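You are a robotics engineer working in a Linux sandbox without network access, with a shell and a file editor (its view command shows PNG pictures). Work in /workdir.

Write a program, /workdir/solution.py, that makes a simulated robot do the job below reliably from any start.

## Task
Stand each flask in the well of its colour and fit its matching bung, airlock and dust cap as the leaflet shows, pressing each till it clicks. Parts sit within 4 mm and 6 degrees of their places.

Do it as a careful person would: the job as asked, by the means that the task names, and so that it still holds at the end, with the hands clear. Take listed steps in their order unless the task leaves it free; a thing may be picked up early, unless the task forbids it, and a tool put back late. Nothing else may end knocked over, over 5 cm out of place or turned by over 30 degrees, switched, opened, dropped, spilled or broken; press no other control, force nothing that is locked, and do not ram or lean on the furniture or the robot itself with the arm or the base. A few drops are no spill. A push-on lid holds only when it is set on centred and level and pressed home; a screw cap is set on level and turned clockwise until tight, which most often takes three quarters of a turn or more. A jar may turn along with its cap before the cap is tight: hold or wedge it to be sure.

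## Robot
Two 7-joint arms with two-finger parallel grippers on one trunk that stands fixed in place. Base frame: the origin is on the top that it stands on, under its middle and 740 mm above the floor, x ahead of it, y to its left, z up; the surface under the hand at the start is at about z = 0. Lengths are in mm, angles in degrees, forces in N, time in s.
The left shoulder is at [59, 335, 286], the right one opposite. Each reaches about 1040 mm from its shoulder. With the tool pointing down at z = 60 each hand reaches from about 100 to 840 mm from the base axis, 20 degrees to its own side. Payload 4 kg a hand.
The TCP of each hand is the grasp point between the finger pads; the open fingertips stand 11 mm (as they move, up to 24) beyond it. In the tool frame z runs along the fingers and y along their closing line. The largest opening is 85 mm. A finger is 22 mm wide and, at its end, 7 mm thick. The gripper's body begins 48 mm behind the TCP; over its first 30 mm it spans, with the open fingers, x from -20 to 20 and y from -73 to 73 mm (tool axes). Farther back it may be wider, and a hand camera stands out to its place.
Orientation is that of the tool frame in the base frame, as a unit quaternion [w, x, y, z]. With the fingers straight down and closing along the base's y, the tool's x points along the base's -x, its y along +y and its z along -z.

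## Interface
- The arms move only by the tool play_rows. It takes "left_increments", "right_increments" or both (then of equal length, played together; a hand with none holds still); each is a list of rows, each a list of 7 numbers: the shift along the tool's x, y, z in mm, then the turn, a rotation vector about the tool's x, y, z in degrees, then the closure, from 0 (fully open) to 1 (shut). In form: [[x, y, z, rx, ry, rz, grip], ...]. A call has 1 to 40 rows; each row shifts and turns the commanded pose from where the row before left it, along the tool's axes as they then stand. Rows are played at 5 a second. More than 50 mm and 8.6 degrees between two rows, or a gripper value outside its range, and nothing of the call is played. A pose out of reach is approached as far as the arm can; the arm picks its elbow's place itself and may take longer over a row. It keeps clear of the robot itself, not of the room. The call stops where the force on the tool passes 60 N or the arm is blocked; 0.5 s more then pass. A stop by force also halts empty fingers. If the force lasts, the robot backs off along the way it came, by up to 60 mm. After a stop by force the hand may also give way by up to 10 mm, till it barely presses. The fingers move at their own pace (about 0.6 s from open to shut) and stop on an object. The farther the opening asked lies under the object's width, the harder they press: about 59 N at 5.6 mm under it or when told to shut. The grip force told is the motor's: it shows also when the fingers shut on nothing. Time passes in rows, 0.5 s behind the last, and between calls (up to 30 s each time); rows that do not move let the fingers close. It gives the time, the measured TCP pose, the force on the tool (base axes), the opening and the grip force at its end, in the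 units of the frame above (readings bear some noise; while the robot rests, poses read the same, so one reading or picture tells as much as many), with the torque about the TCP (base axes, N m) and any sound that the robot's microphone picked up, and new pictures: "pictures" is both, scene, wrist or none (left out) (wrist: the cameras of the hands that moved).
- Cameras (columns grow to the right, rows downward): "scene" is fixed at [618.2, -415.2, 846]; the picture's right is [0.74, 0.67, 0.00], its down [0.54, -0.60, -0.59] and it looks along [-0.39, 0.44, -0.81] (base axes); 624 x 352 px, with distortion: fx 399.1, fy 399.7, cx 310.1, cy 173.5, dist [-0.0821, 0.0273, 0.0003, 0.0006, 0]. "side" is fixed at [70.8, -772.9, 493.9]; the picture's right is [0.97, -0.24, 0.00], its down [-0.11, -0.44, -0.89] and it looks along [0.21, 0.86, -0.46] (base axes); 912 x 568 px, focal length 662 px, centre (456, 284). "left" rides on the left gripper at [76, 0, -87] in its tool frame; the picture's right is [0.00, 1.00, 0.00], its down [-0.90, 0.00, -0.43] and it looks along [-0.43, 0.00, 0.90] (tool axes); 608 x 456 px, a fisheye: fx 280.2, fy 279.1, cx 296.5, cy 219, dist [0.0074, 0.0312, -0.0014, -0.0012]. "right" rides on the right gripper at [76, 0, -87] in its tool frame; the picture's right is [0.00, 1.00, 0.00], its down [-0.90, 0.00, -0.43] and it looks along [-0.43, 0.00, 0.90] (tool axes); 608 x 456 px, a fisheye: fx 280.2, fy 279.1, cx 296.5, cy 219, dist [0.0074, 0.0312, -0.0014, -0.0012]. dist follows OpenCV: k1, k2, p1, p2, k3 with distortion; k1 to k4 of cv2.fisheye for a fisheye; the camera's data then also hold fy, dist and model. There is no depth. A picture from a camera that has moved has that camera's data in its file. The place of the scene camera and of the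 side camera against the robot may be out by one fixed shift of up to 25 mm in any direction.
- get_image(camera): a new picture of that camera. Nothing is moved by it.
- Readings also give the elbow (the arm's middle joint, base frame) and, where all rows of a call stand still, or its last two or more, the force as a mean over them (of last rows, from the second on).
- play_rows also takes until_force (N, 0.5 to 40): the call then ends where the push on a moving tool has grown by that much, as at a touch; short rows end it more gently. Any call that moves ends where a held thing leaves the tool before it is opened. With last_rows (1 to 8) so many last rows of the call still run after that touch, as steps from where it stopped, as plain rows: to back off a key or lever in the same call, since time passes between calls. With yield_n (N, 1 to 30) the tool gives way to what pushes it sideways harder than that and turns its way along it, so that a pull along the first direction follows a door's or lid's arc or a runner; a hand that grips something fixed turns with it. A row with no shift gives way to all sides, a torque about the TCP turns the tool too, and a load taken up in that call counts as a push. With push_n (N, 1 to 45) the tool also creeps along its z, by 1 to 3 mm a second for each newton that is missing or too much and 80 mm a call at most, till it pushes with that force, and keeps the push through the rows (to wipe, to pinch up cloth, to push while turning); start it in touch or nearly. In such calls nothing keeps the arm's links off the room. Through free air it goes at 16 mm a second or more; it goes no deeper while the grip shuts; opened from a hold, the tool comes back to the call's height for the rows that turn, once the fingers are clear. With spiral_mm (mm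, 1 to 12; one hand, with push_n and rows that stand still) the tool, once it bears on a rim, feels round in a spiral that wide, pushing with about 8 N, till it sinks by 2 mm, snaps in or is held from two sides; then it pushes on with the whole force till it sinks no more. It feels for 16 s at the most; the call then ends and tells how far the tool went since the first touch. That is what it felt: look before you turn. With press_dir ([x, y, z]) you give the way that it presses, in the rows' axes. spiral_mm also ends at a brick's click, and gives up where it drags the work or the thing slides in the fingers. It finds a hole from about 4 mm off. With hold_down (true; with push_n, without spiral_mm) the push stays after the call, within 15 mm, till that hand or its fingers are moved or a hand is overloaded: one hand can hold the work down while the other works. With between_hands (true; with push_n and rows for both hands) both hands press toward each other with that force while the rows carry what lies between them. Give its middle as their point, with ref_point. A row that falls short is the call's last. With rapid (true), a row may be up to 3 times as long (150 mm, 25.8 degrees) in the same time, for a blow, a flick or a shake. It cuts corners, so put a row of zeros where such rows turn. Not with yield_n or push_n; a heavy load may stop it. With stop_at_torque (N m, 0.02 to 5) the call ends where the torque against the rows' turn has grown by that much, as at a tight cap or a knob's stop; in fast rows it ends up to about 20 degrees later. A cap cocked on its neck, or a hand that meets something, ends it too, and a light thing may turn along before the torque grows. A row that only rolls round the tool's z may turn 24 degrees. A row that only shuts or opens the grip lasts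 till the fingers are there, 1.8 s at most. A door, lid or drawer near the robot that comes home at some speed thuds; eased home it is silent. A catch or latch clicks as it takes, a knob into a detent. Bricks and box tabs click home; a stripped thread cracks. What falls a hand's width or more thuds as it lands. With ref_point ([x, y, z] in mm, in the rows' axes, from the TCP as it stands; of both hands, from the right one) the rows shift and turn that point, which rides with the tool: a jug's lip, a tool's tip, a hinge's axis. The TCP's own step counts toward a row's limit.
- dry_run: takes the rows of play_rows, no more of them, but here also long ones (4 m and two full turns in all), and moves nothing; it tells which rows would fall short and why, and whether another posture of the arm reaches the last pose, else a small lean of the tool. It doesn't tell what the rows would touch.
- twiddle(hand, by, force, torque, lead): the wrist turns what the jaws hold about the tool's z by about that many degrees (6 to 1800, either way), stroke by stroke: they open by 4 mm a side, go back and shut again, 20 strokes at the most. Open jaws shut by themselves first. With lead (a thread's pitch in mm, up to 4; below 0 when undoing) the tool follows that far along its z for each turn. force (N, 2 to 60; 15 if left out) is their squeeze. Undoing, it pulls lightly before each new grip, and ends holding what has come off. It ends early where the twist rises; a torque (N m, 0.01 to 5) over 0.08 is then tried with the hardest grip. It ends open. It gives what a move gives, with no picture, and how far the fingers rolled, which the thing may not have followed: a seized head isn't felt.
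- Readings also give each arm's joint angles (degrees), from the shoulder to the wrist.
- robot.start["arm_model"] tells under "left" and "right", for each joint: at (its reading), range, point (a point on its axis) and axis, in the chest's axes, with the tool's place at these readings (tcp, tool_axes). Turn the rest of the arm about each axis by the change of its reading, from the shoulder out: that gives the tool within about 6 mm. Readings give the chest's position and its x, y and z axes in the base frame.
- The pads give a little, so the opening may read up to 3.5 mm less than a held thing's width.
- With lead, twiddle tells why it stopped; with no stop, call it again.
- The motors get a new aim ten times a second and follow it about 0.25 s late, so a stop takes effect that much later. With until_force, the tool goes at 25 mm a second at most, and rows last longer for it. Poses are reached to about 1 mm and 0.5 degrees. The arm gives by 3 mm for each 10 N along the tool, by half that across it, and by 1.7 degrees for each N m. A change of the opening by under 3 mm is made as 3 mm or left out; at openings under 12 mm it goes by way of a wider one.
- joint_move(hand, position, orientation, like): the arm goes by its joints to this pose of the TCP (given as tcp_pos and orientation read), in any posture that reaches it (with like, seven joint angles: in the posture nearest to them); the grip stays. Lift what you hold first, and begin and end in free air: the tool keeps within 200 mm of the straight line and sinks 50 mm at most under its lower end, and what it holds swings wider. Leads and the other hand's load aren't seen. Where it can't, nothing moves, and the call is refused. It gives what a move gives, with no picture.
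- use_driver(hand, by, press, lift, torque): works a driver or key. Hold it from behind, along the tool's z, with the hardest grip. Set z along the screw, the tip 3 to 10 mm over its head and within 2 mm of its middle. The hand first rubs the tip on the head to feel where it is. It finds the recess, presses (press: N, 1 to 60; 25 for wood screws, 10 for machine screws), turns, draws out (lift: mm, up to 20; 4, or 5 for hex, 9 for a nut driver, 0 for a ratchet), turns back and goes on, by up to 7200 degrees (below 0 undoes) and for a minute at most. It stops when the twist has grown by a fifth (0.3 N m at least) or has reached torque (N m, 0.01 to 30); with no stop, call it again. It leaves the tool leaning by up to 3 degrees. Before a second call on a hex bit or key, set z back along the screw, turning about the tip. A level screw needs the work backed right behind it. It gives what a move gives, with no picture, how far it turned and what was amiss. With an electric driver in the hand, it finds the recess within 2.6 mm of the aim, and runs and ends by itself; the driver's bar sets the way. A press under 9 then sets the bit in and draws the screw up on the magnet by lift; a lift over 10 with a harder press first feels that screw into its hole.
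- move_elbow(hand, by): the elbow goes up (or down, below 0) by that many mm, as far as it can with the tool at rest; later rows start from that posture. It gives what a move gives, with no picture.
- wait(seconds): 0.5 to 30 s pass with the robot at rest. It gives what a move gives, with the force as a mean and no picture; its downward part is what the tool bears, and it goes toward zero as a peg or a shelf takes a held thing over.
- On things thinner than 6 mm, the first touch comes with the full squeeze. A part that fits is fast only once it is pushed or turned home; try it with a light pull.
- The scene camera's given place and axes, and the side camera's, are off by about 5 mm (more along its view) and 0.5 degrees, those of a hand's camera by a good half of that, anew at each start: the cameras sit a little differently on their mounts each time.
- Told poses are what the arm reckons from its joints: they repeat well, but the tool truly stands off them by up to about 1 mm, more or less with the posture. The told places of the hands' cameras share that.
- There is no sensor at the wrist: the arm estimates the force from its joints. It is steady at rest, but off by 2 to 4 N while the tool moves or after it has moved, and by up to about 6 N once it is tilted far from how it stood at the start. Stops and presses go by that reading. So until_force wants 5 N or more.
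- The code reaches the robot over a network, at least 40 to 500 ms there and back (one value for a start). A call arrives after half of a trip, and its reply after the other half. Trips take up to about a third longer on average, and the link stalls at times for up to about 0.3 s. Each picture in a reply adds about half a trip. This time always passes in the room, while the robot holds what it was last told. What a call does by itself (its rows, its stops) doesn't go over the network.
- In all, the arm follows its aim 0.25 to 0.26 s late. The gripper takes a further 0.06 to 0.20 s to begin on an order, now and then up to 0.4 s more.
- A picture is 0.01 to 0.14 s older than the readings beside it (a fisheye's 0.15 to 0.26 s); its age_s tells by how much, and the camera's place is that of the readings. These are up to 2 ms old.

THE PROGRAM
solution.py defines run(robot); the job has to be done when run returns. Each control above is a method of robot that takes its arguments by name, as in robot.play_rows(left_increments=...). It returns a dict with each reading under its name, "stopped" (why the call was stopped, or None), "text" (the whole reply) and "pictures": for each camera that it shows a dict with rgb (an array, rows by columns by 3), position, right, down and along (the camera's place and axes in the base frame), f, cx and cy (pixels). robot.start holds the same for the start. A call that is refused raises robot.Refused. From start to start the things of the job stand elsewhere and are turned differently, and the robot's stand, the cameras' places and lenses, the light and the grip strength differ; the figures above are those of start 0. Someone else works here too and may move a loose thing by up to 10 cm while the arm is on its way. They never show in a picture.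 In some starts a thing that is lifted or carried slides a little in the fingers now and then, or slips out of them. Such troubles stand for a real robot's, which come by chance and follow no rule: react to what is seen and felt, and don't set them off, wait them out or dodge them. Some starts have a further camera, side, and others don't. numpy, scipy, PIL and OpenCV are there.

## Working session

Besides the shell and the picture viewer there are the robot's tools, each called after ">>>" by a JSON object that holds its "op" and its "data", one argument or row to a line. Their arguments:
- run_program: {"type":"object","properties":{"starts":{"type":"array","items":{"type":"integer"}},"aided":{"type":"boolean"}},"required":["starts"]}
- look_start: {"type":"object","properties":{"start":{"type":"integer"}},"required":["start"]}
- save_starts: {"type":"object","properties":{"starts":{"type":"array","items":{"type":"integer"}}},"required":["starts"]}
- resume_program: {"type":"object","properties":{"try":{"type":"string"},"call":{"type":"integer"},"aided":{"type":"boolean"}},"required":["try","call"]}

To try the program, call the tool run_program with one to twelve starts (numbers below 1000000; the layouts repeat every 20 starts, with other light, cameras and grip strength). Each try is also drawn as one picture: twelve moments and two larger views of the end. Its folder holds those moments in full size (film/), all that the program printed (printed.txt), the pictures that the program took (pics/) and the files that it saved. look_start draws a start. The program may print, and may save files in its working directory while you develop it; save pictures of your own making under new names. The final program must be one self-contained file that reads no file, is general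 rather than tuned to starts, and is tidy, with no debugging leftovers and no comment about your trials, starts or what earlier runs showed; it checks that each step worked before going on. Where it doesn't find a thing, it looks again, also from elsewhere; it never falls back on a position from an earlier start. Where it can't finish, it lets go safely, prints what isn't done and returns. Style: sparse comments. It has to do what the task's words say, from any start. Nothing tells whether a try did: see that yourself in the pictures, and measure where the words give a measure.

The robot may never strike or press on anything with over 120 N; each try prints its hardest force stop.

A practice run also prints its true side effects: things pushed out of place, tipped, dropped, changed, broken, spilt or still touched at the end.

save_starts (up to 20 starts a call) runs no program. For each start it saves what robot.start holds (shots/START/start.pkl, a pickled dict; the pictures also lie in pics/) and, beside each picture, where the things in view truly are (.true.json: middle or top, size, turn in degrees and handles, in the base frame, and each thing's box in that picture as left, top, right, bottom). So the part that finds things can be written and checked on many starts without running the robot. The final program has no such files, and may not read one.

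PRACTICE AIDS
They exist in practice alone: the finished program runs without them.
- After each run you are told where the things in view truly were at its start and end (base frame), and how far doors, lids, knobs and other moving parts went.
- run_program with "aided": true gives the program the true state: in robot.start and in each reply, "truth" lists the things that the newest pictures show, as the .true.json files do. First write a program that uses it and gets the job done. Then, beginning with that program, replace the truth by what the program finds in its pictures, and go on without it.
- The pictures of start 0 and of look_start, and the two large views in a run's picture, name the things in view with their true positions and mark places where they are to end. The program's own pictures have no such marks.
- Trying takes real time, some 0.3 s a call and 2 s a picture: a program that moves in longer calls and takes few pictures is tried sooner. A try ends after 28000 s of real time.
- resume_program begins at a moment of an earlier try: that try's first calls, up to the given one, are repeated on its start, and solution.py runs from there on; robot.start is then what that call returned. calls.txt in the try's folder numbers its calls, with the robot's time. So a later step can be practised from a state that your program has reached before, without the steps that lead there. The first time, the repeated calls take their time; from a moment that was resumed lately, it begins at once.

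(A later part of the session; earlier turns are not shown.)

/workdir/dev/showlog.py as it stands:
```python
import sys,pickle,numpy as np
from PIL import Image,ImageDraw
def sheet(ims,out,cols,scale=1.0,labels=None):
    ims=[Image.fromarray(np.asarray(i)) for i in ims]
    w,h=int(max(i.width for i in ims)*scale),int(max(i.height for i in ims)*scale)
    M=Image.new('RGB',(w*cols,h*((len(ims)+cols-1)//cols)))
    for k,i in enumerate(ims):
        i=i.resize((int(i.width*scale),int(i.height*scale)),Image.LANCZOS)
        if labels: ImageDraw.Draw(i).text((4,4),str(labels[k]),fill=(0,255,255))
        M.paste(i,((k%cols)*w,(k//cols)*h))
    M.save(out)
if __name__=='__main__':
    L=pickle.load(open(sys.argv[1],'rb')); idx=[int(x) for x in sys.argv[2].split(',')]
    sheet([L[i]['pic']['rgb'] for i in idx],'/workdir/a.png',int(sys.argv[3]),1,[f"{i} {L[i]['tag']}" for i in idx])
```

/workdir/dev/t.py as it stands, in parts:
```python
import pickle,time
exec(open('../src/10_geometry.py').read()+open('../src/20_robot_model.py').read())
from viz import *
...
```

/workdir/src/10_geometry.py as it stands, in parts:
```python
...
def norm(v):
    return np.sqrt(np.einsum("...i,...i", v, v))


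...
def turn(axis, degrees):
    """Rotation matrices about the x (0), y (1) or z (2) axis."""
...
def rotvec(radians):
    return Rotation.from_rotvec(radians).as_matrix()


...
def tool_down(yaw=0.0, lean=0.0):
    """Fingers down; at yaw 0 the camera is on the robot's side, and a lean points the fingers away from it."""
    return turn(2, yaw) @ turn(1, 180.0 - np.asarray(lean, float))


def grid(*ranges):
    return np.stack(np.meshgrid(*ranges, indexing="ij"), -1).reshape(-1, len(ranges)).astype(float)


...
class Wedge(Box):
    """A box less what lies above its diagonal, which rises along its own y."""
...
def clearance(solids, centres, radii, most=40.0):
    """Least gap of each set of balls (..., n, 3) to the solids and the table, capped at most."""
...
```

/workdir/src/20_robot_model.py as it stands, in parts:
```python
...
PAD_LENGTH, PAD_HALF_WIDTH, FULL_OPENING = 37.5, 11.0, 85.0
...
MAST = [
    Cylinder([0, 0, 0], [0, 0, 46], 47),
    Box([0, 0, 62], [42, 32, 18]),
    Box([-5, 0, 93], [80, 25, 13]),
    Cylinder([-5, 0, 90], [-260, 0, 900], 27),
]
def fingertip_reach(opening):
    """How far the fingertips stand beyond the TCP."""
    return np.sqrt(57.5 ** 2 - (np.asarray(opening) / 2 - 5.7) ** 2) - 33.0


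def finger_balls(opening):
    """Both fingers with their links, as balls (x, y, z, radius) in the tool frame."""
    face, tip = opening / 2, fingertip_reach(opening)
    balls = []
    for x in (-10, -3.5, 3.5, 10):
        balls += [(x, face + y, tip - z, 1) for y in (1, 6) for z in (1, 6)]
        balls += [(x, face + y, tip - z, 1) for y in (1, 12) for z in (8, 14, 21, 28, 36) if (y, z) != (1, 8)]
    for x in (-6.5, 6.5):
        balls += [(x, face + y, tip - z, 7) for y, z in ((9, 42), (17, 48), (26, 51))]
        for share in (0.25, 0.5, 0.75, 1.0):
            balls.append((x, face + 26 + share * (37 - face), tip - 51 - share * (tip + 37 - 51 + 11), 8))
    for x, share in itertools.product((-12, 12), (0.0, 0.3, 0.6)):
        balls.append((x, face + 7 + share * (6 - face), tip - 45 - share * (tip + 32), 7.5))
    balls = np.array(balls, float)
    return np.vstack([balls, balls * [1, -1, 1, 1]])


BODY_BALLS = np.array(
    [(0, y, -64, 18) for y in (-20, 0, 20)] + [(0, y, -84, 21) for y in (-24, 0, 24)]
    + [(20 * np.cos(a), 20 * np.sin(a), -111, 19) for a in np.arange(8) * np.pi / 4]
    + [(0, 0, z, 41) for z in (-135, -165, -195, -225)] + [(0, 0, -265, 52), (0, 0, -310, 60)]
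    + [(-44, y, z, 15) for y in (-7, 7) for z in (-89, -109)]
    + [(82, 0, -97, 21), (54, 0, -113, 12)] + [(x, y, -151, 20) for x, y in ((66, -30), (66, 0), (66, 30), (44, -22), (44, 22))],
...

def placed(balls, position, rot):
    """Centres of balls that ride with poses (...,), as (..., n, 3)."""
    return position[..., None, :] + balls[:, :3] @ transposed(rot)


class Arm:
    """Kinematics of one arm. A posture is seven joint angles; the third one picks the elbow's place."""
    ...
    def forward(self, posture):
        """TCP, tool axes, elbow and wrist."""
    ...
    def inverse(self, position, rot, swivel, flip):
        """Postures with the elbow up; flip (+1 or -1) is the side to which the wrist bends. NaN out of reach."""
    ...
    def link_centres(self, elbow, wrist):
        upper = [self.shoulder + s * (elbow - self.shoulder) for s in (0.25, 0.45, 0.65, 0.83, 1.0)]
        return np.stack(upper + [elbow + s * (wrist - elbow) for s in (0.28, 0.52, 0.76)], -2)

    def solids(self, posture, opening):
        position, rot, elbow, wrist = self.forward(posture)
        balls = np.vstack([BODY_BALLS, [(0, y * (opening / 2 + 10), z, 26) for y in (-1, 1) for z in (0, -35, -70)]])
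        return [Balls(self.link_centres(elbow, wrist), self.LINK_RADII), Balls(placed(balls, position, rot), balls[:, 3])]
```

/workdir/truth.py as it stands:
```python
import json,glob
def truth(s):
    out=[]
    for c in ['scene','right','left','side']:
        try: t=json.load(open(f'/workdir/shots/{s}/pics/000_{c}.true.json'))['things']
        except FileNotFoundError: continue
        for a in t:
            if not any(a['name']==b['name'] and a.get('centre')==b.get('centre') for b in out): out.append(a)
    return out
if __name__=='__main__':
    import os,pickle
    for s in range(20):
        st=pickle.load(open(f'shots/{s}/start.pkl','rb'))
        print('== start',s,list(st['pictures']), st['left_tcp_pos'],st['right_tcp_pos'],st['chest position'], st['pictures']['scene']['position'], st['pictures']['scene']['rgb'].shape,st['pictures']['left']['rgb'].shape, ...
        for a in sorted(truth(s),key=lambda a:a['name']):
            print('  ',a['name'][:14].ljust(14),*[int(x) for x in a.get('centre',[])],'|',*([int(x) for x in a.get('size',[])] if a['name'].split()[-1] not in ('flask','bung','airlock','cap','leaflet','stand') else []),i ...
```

View /workdir/a.png

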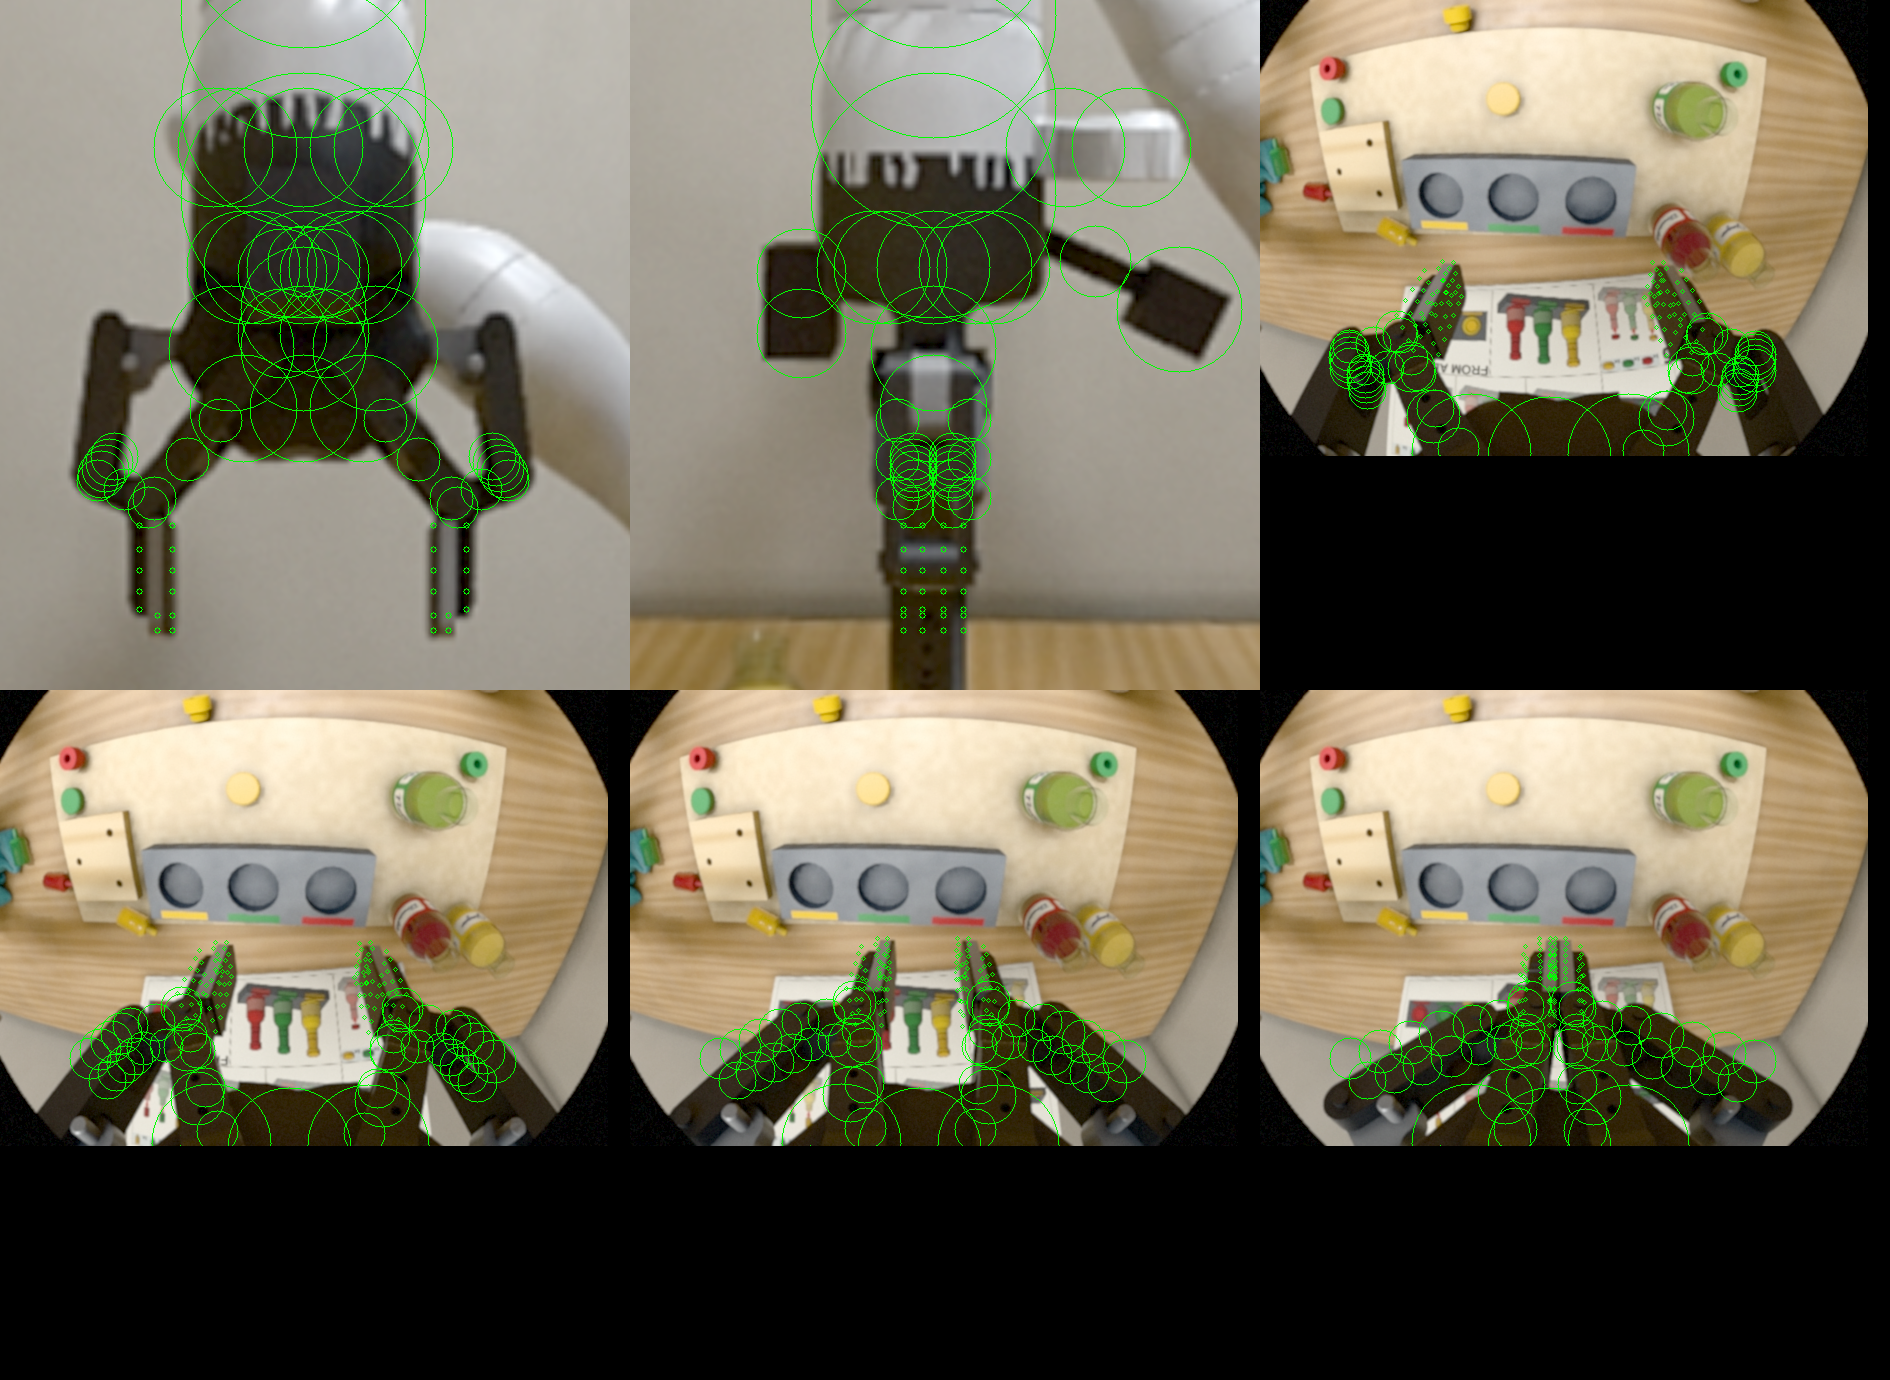

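```bash
cd /workdir/src; python3 - <<'E'
s=open('20_robot_model.py').read()
old=s[s.index("    for x in (-10, -3.5"):s.index("    for x, share in itertools")]
new='''    for x in (-10, -3.5, 3.5, 10):
        balls += [(x, face + 1, tip - z, 1) for z in (1, 7, 14, 21, 28, 36)] + [(x, face + 6, tip - z, 1) for z in (1, 7)]
    balls += [(x, face + 10.5, tip - z, 3) for x in (-5, 0, 5) for z in (9, 15, 21, 27, 34)]
    knuckle, root = np.array([face + 26, tip - 51]), np.array([55 + 7 * min(1, opening / 60), -63.5 - 0.28 * opening])
    for x in (-6.5, 6.5):
        balls += [(x, face + 9, tip - 42, 7), (x, face + 17, tip - 48, 7)]
        balls += [(x, *(knuckle + share * (root - knuckle)), 7.5) for share in (0, 0.25, 0.5, 0.75, 1)]
'''
s=s.replace(old,new)
s=s.replace('''def placed(''','''def rough_tool_balls(opening):
    tip = fingertip_reach(opening)
    finger = [(opening / 2 + 5, tip - 9, 15), (opening / 2 + 6, tip - 28, 15), (opening / 2 + 17, tip - 50, 22), (50, -72, 27)]
    return np.vstack([BODY_BALLS, [(0, side * y, z, radius) for side in (-1, 1) for y, z, radius in finger]])


def placed(''')
s=s.replace('''np.vstack([BODY_BALLS, [(0, y * (opening / 2 + 10), z, 26) for y in (-1, 1) for z in (0, -35, -70)]])''','rough_tool_balls(opening)')
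s=s.rstrip()+'''

    def gap(self, posture, solids, balls):
        """Least gap of the arm, and of the balls that ride with its tool, to the solids and to the arm itself."""
        position, rot, elbow, wrist = self.forward(posture)
        tool, links = placed(balls, position, rot), self.link_centres(elbow, wrist)
        to_upper_arm = norm(tool[..., None, :] - links[..., None, :4, :]) - self.LINK_RADII[:4] - balls[:, 3:]
        return np.min([clearance(solids + self.column, tool, balls[:, 3]),
                       clearance(solids, links, self.LINK_RADII) - 10,
                       to_upper_arm.min((-1, -2))], axis=0)

    def postures(self, position, rot):
        """All tried ways to reach poses (...,), as (..., ways, 7)."""
        swivel, flip = grid(np.arange(-75, 76, 15), (1, -1)).T
        return self.inverse(position[..., None, :], rot[..., None, :, :], swivel, flip)

    def strain(self, posture):
        """A cost for awkward postures: near a joint's end, with a straight wrist or with the elbow far out."""
        slack = self.slack(posture)
        cost = np.maximum(25 - slack, 0) * 3 + np.maximum(25 - np.abs(posture[..., 5]), 0) * 2 + np.abs(posture[..., 2]) * 0.3
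        return np.where(slack > 5, cost, np.inf)

    def raised(self, posture, height):
        position, rot = self.forward(posture)[:2]
        return self.inverse(position + np.multiply.outer(height, UP), rot, posture[2], np.sign(posture[5]))

    def route(self, start, goal, solids, balls, margin=14.0):
        """Postures to pass on a clear way from start to goal, or None."""
        ends = self.gap(np.array([start, goal]), solids, balls)

        def clear(a, b):
            steps = np.linspace(a, b, int(np.abs(b - a).max() / 2) + 2)
            near_ends = [gap - 1 + 0.5 * np.abs(steps - end).max(-1) for gap, end in zip(ends, (start, goal))]
            needed = np.minimum(np.minimum(*near_ends), margin)
            return all((self.gap(steps[part], solids, balls) >= needed[part]).all()
                       for part in (slice(2, None, 5), slice(None)) if len(steps[part]))

        def exits(end):
            return [end] + [q for q in self.raised(end, np.array([60.0, 130, 220])) if self.slack(q) > 3
                            and np.abs(q - end).max() < 70 and clear(end, q)]

        def duration(path):
            return sum(np.abs(b - a).max() + 15 for a, b in zip(path, path[1:]))

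        if clear(start, goal):
            return [goal]
        pairs = sorted(itertools.product(exits(start), exits(goal)), key=lambda pair: duration([start, *pair, goal]))
        paths = [[a, b] for a, b in pairs]
        random = np.random.default_rng(0)
        for spread in np.linspace(10, 50, 240):
            a, b = pairs[random.integers(len(pairs))]
            via = a + (b - a) * random.uniform(0, 1, 7) + random.normal(0, spread, 7) * [1, 0.6, 0.6, 0.6, 1, 1, 0.5]
            if self.slack(via) > 8 and via[1] < 70:
                paths.append([a, via, b])
        for path in paths:
            if self.gap(np.array(path[1:-1] or [goal]), solids, balls)[0] >= (margin if len(path) > 2 else -np.inf) \\
                    and all(clear(a, b) for a, b in zip(path, path[1:])):
                return [q for q in path if q is not start and q is not goal] + [goal]
        return None


'''
open('20_robot_model.py','w').write(s)
E
cat > 50_hand.py <<'E'
# ---------------------------------------------------------------- moving a hand

class Setback(Exception):
    """A step did not work out; the job goes on from a fresh look."""


class Hand:
    def __init__(self, link, name):
        self.link, self.name = link, name
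        self.arm = Arm(link.start["arm_model"][name], np.array(link.start["chest position"]))
        self.closure = 0.0
        self.held = None
        self.mount = np.zeros(6)

    def reading(self, key):
        return np.array(self.link.reply[f"{self.name}_{key}"], float)

    position = property(lambda self: self.reading("tcp_pos"))
    posture = property(lambda self: self.reading("joint angles"))
    force = property(lambda self: self.reading("force"))
    opening = property(lambda self: float(self.reading("opening")))
    rot = property(lambda self: Rotation.from_quat(np.roll(self.reading("orientation"), -1)).as_matrix())

    def balls(self):
        balls = rough_tool_balls(self.opening)
        return balls if self.held is None else np.vstack([balls, self.held.balls()])

    def play(self, rows, **options):
        rows = [[float(v) for v in (*row, self.closure)] for row in rows]
        return self.link.call("play_rows", **{f"{self.name}_increments": rows}, **options)

    def rows(self, shift, rot=None, step=25.0):
        """Rows for a straight shift (base axes) during which the tool turns to rot."""
        now = self.rot
        twist = np.zeros(3) if rot is None else Rotation.from_matrix(now.T @ rot).as_rotvec()
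        count = int(np.clip(np.ceil(max(norm(shift) / step, np.degrees(norm(twist)) / 5)), 1, 38))
        return [[*(shift @ now @ rotvec(twist * i / count) / count), *np.degrees(twist / count)] for i in range(count)]

    def shift(self, shift, rot=None, step=25.0, **options):
        return self.play(self.rows(np.asarray(shift, float), rot, step) + [np.zeros(6)], **options)

    def grip(self, opening):
        self.closure = float(np.clip(1 - opening / FULL_OPENING, 0, 1))
        return self.play(np.zeros((2, 6)))

    def hops(self, start, goal):
        """Splits a joint move until the tool stays near the straight line in each piece."""
        track = self.arm.forward(np.linspace(start, goal, 11))[0]
        if norm(track - np.linspace(track[0], track[-1], 11)).max() < 110 and track[:, 2].min() > min(track[[0, -1], 2]) - 30:
            return [goal]
        middle = (start + goal) / 2
        return self.hops(start, middle) + self.hops(middle, goal)

    def follow(self, path):
        for via in path:
            for posture in self.hops(self.posture, via):
                position, rot = self.arm.forward(posture)[:2]
                reply = self.link.call("joint_move", hand=self.name, position=position.tolist(), like=posture.tolist(),
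                                       orientation=np.roll(Rotation.from_matrix(rot).as_quat(), 1).tolist())
                if reply["stopped"] or norm(self.position - position) > 8:
                    raise Setback(f"the {self.name} arm did not get there: {reply['stopped']}")

    def travel(self, posture, solids):
        path = self.arm.route(self.posture, posture, solids, self.balls())
        if path is None:
            raise Setback(f"no clear way for the {self.name} arm")
        self.follow(path)

    def best_posture(self, position, rot, solids):
        ways = self.arm.postures(np.asarray(position, float), rot)
        cost = self.arm.strain(ways) + np.abs(ways - self.posture).max(-1) * 0.5
        for i in np.argsort(cost)[:np.isfinite(cost).sum()]:
            if self.arm.gap(ways[i], solids, self.balls()) > 15:
                return ways[i]
        return None

    def parked(self):
        return np.array([20.0 * self.arm.side * self.arm.sign[0], -25, 0, 70, 0, 100, np.clip(self.posture[6], -100, 100)])


class Link:
    """The robot with its newest readings."""

    def __init__(self, robot):
        self.robot, self.start, self.reply = robot, robot.start, robot.start

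    def call(self, control, **arguments):
        try:
            self.reply = getattr(self.robot, control)(**arguments)
        except self.robot.Refused as refusal:
            raise Setback(f"{control} was refused: {refusal}") from refusal
        return self.reply


E
cd ../dev; cat > e5.py <<'E'
import pickle,time
SURVEY=[(400,280,260,0),(300,330,250,90),(200,250,250,180),(330,40,230,270),(330,40,230,150),(330,40,230,30)]
def run(robot):
    link=Link(robot); H=[Hand(link,n) for n in ('left','right')]; log=[]
    room=MAST+[Box([600,0,135],[150,400,135])]; room=MAST+[Wedge([560,0,135],[450,110,140],turn(2,-90)),Box([300,0,70],[300,600,70])]
    def solids(h):
        o=H[1-H.index(h)]; return room+o.arm.column+o.arm.solids(o.posture,o.opening)
    H[0].travel(H[0].parked(),solids(H[0]))
    for h in H[::-1]:
        s=h.arm.side
        for x,y,z,yaw in SURVEY:
            q=h.best_posture([x,s*y+30,z],tool_down(s*yaw),solids(h)); t=time.time()
            if q is None: print('none',h.name,x,y,yaw); continue
            h.travel(q,solids(h)); r=robot.get_image(camera=h.name)
            log.append(dict(tag='',cam=h.name,pic=r['pictures'][h.name],truth=r.get('truth'),r={k:v for k,v in link.reply.items() if k not in('pictures','truth')}))
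            if 0: print(h.name,np.round(q),link.reply['time_s'],round(time.time()-t,1))
        if h is H[1]: h.travel(h.parked(),solids(h))
    pickle.dump(log,open('log.pkl','wb'))
E
cat ../src/{10,20,50}*.py e5.py > ../solution.py
```

```text
(no output)
```

>>> {"op": "run_program", "data": {
  "starts": [21,22],
  "aided": true
}}

```text
start 21: the program ran to its end; ended at 80 s after 27 calls; force stops 0; side effects: none; picture: runs/007_start21/film.png
truly, at the start (base frame, mm): slate flask stand middle [389.0, 9.0, 27.0], turned -73.0 degrees; ginger flask middle [319.0, 275.0, 70.0], turned 85.0 degrees; nettle flask middle [212.0, 191.0, 70.0], turned -70.0 degrees; bramble flask middle [498.0, 212.0, 58.0], turned 80.0 degrees; rubber bung middle [121.0, -182.0, 14.0], turned -55.0 degrees; airlock middle [437.0, -188.0, 24.0], turned -61.0 degrees; dust cap middle [193.0, -97.0, 16.0], turned 77.0 degrees; rubber bung middle [246.0, 34.0, 23.0], turned -9.0 degrees; airlock middle [330.0, -255.0, 40.0], turned -90.0 degrees; dust cap middle [180.0, -266.0, 16.0], turned 31.0 degrees; rubber bung middle [211.0, 284.0, 23.0], turned 55.0 degrees; airlock middle [308.0, -383.0, 15.0], turned 86.0 degrees; dust cap middle [119.0, -31.0, 7.0], turned -132.0 degrees; airlock leaflet middle [622.0, 72.0, 133.0], turned -83.0 degrees; airlock parts board middle [305.0, 10.0, 13.0], turned -90.0 degrees; teal t-shirt middle [309.0, -539.0, 35.0], its own corners (two of the hem, then the upper outer ends) [[333.0, -599.0, 1.0], [286.0, -548.0, 1.0], [320.0, -433.0, 1.0], [348.0, -514.0, 1.0]], the middle of its top edge [330.0, -523.0, 77.0], 17% lying open
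truly, at the end (base frame, mm): slate flask stand middle [389.0, 9.0, 27.0], turned -73.0 degrees; ginger flask middle [319.0, 275.0, 70.0], turned 85.0 degrees; nettle flask middle [212.0, 191.0, 70.0], turned -70.0 degrees; bramble flask middle [498.0, 212.0, 58.0], turned 80.0 degrees; rubber bung middle [121.0, -182.0, 14.0], turned -55.0 degrees; airlock middle [437.0, -188.0, 24.0], turned -61.0 degrees; dust cap middle [193.0, -97.0, 16.0], turned 77.0 degrees; rubber bung middle [246.0, 34.0, 23.0], turned -9.0 degrees; airlock middle [330.0, -255.0, 40.0], turned -90.0 degrees; dust cap middle [180.0, -266.0, 16.0], turned 31.0 degrees; rubber bung middle [211.0, 284.0, 23.0], turned 55.0 degrees; airlock middle [308.0, -383.0, 15.0], turned 86.0 degrees; dust cap middle [119.0, -31.0, 7.0], turned -132.0 degrees; airlock parts board middle [305.0, 10.0, 13.0], turned -90.0 degrees; airlock leaflet middle [622.0, 72.0, 133.0], turned -83.0 degrees

start 22: the program ran to its end; ended at 76 s after 27 calls; force stops 0; side effects: none; picture: runs/007_start22/film.png
truly, at the start (base frame, mm): slate flask stand middle [339.0, 46.0, 27.0], turned 28.0 degrees; ginger flask middle [220.0, 309.0, 70.0], turned -165.0 degrees; nettle flask middle [326.0, 265.0, 70.0], turned -21.0 degrees; bramble flask middle [422.0, 227.0, 70.0], turned 37.0 degrees; rubber bung middle [245.0, -186.0, 23.0], turned -95.0 degrees; airlock middle [388.0, -132.0, 24.0], turned 93.0 degrees; dust cap middle [92.0, -112.0, 7.0], turned 163.0 degrees; rubber bung middle [313.0, 182.0, 23.0], turned -16.0 degrees; airlock middle [236.0, -277.0, 24.0], turned 175.0 degrees; dust cap middle [169.0, -285.0, 14.0], turned 146.0 degrees; rubber bung middle [182.0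, 201.0, 23.0], turned 79.0 degrees; airlock middle [417.0, -217.0, 24.0], turned 43.0 degrees; dust cap middle [115.0, -29.0, 7.0], turned 76.0 degrees; airlock leaflet middle [622.0, 44.0, 133.0], turned -85.0 degrees; airlock parts board middle [305.0, 10.0, 13.0], turned -90.0 degrees
truly, at the end (base frame, mm): slate flask stand middle [339.0, 46.0, 27.0], turned 28.0 degrees; ginger flask middle [220.0, 309.0, 70.0], turned -165.0 degrees; nettle flask middle [326.0, 265.0, 70.0], turned -21.0 degrees; bramble flask middle [422.0, 227.0, 70.0], turned 37.0 degrees; rubber bung middle [245.0, -186.0, 23.0], turned -95.0 degrees; airlock middle [388.0, -132.0, 24.0], turned 93.0 degrees; dust cap middle [92.0, -112.0, 7.0], turned 163.0 degrees; rubber bung middle [313.0, 182.0, 23.0], turned -16.0 degrees; airlock middle [236.0, -277.0, 24.0], turned 175.0 degrees; dust cap middle [169.0, -285.0, 14.0], turned 146.0 degrees; rubber bung middle [182.0, 201.0, 23.0], turned 79.0 degrees; airlock middle [417.0, -217.0, 24.0], turned 43.0 degrees; dust cap middle [115.0, -29.0, 7.0], turned 76.0 degrees; airlock parts board middle [305.0, 10.0, 13.0], turned -90.0 degrees; airlock leaflet middle [622.0, 44.0, 133.0], turned -85.0 degrees
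```

```bash
cd /workdir; ls runs; python3 dev/showlog.py runs/007_start21/log.pkl 0,1,2,3,4,5,6,7,8,9,10,11 3
```

```text
002_start0
003_start0
004_start0
005_start0
006_start0
007_start21
007_start22
```

View /workdir/a.png

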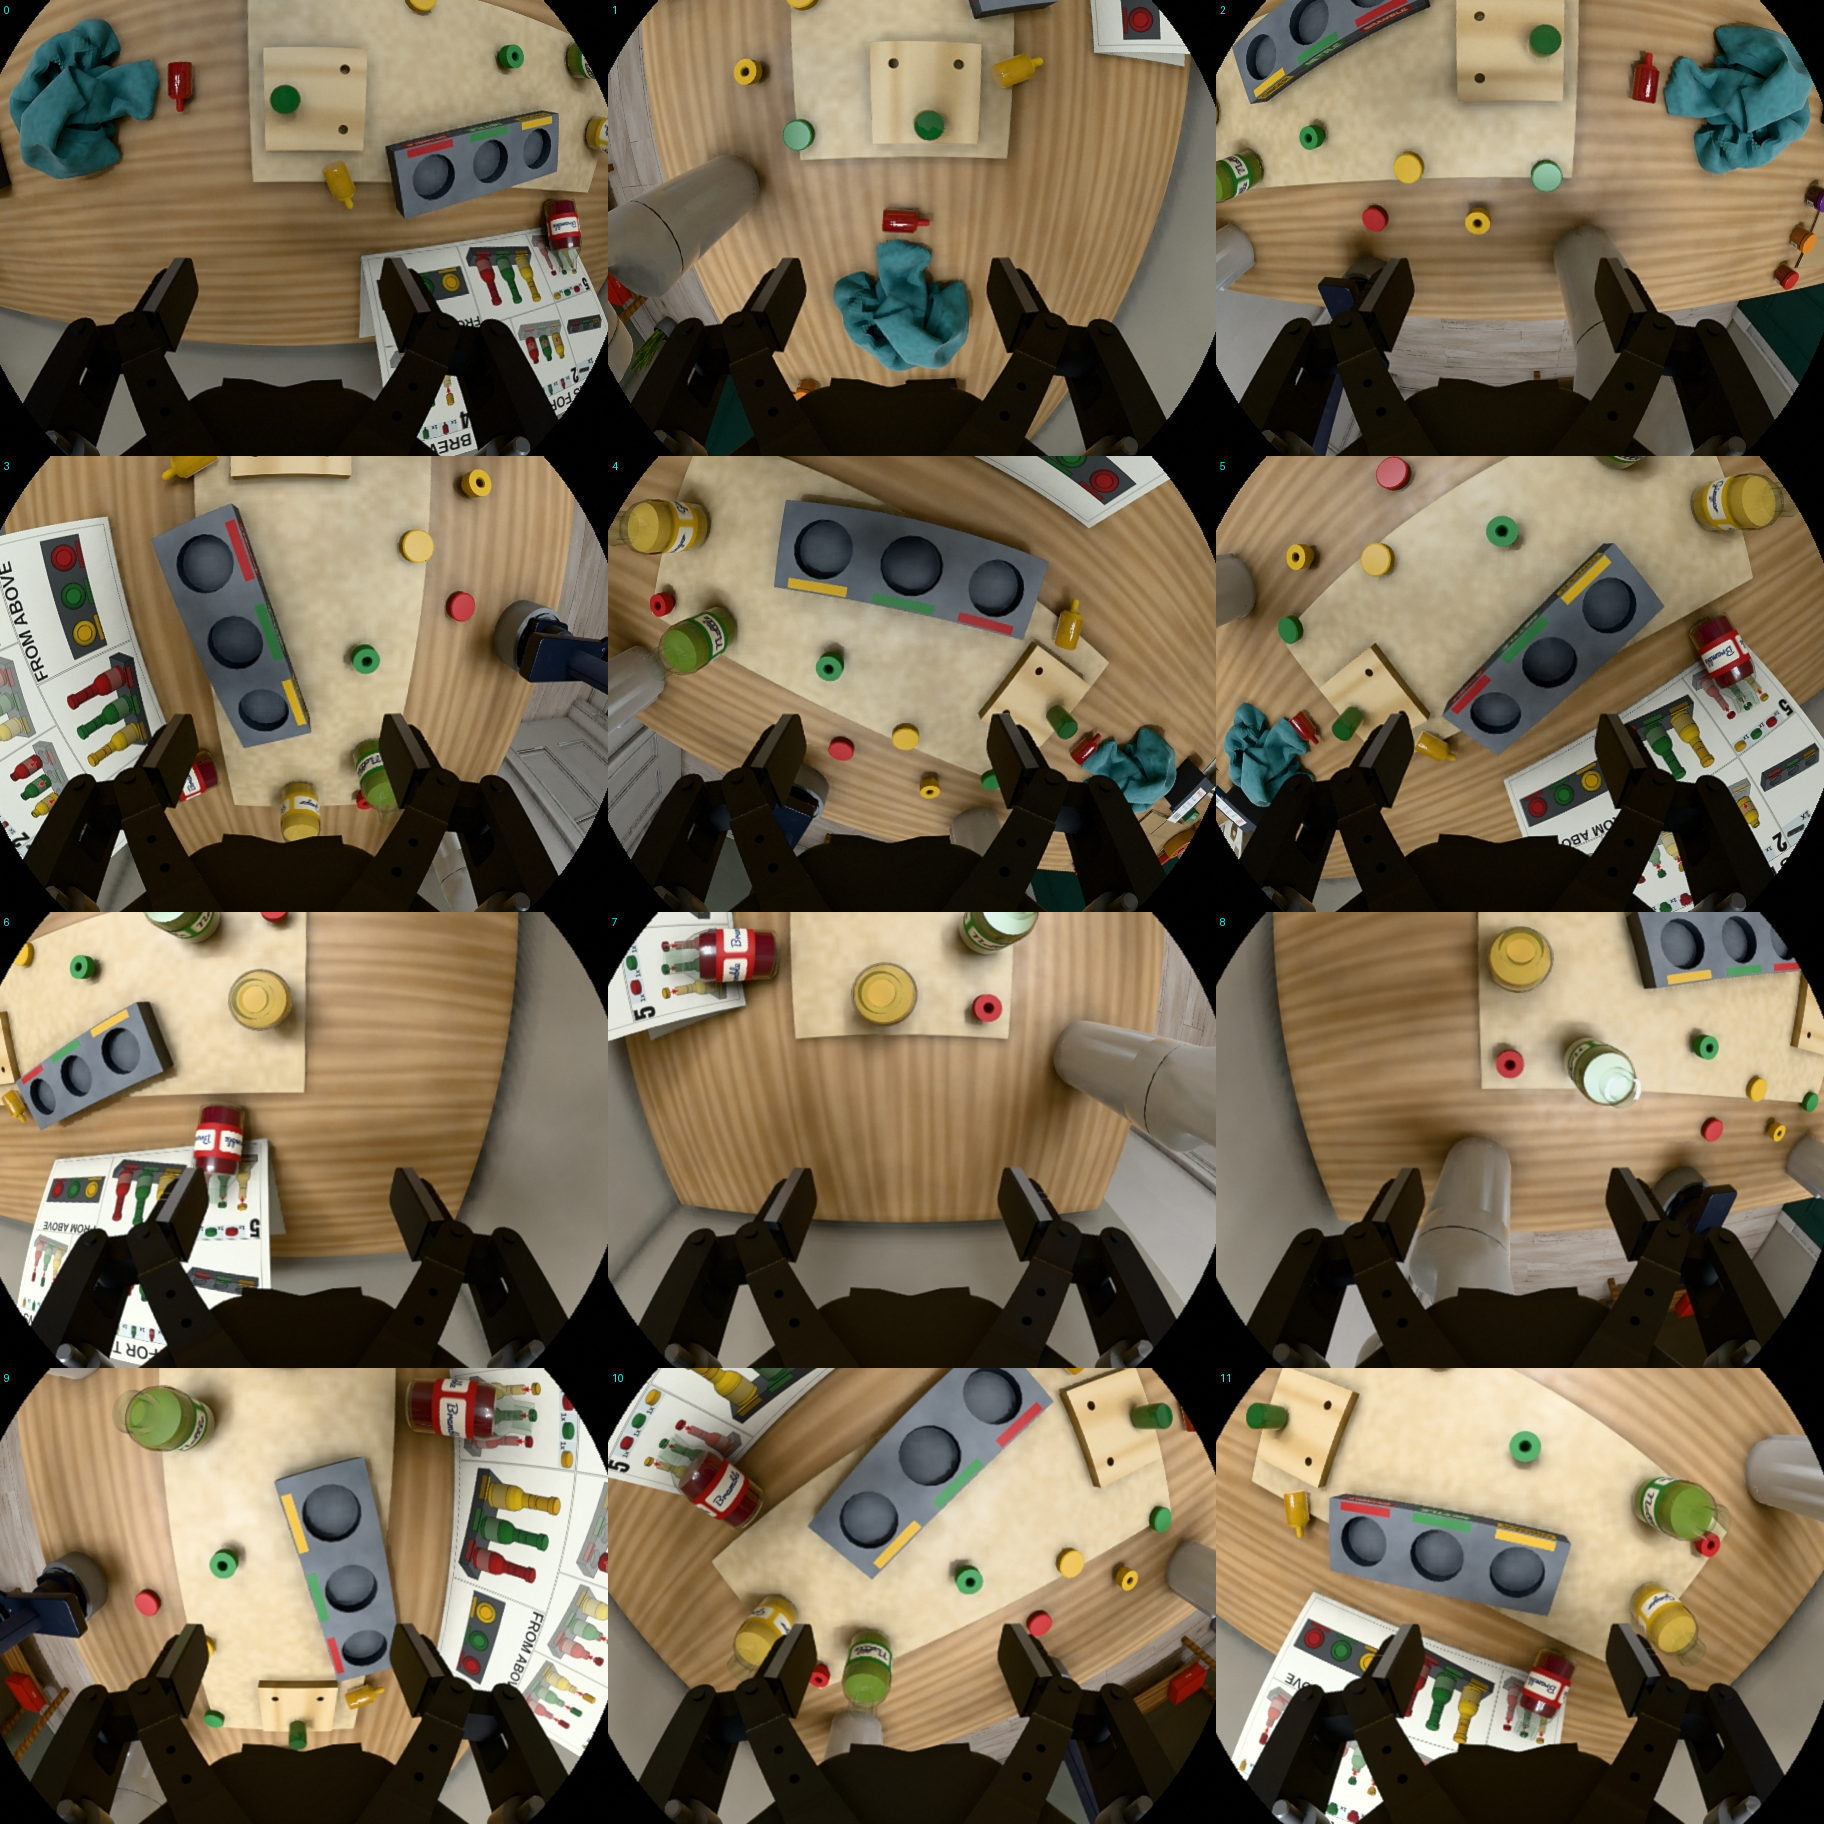

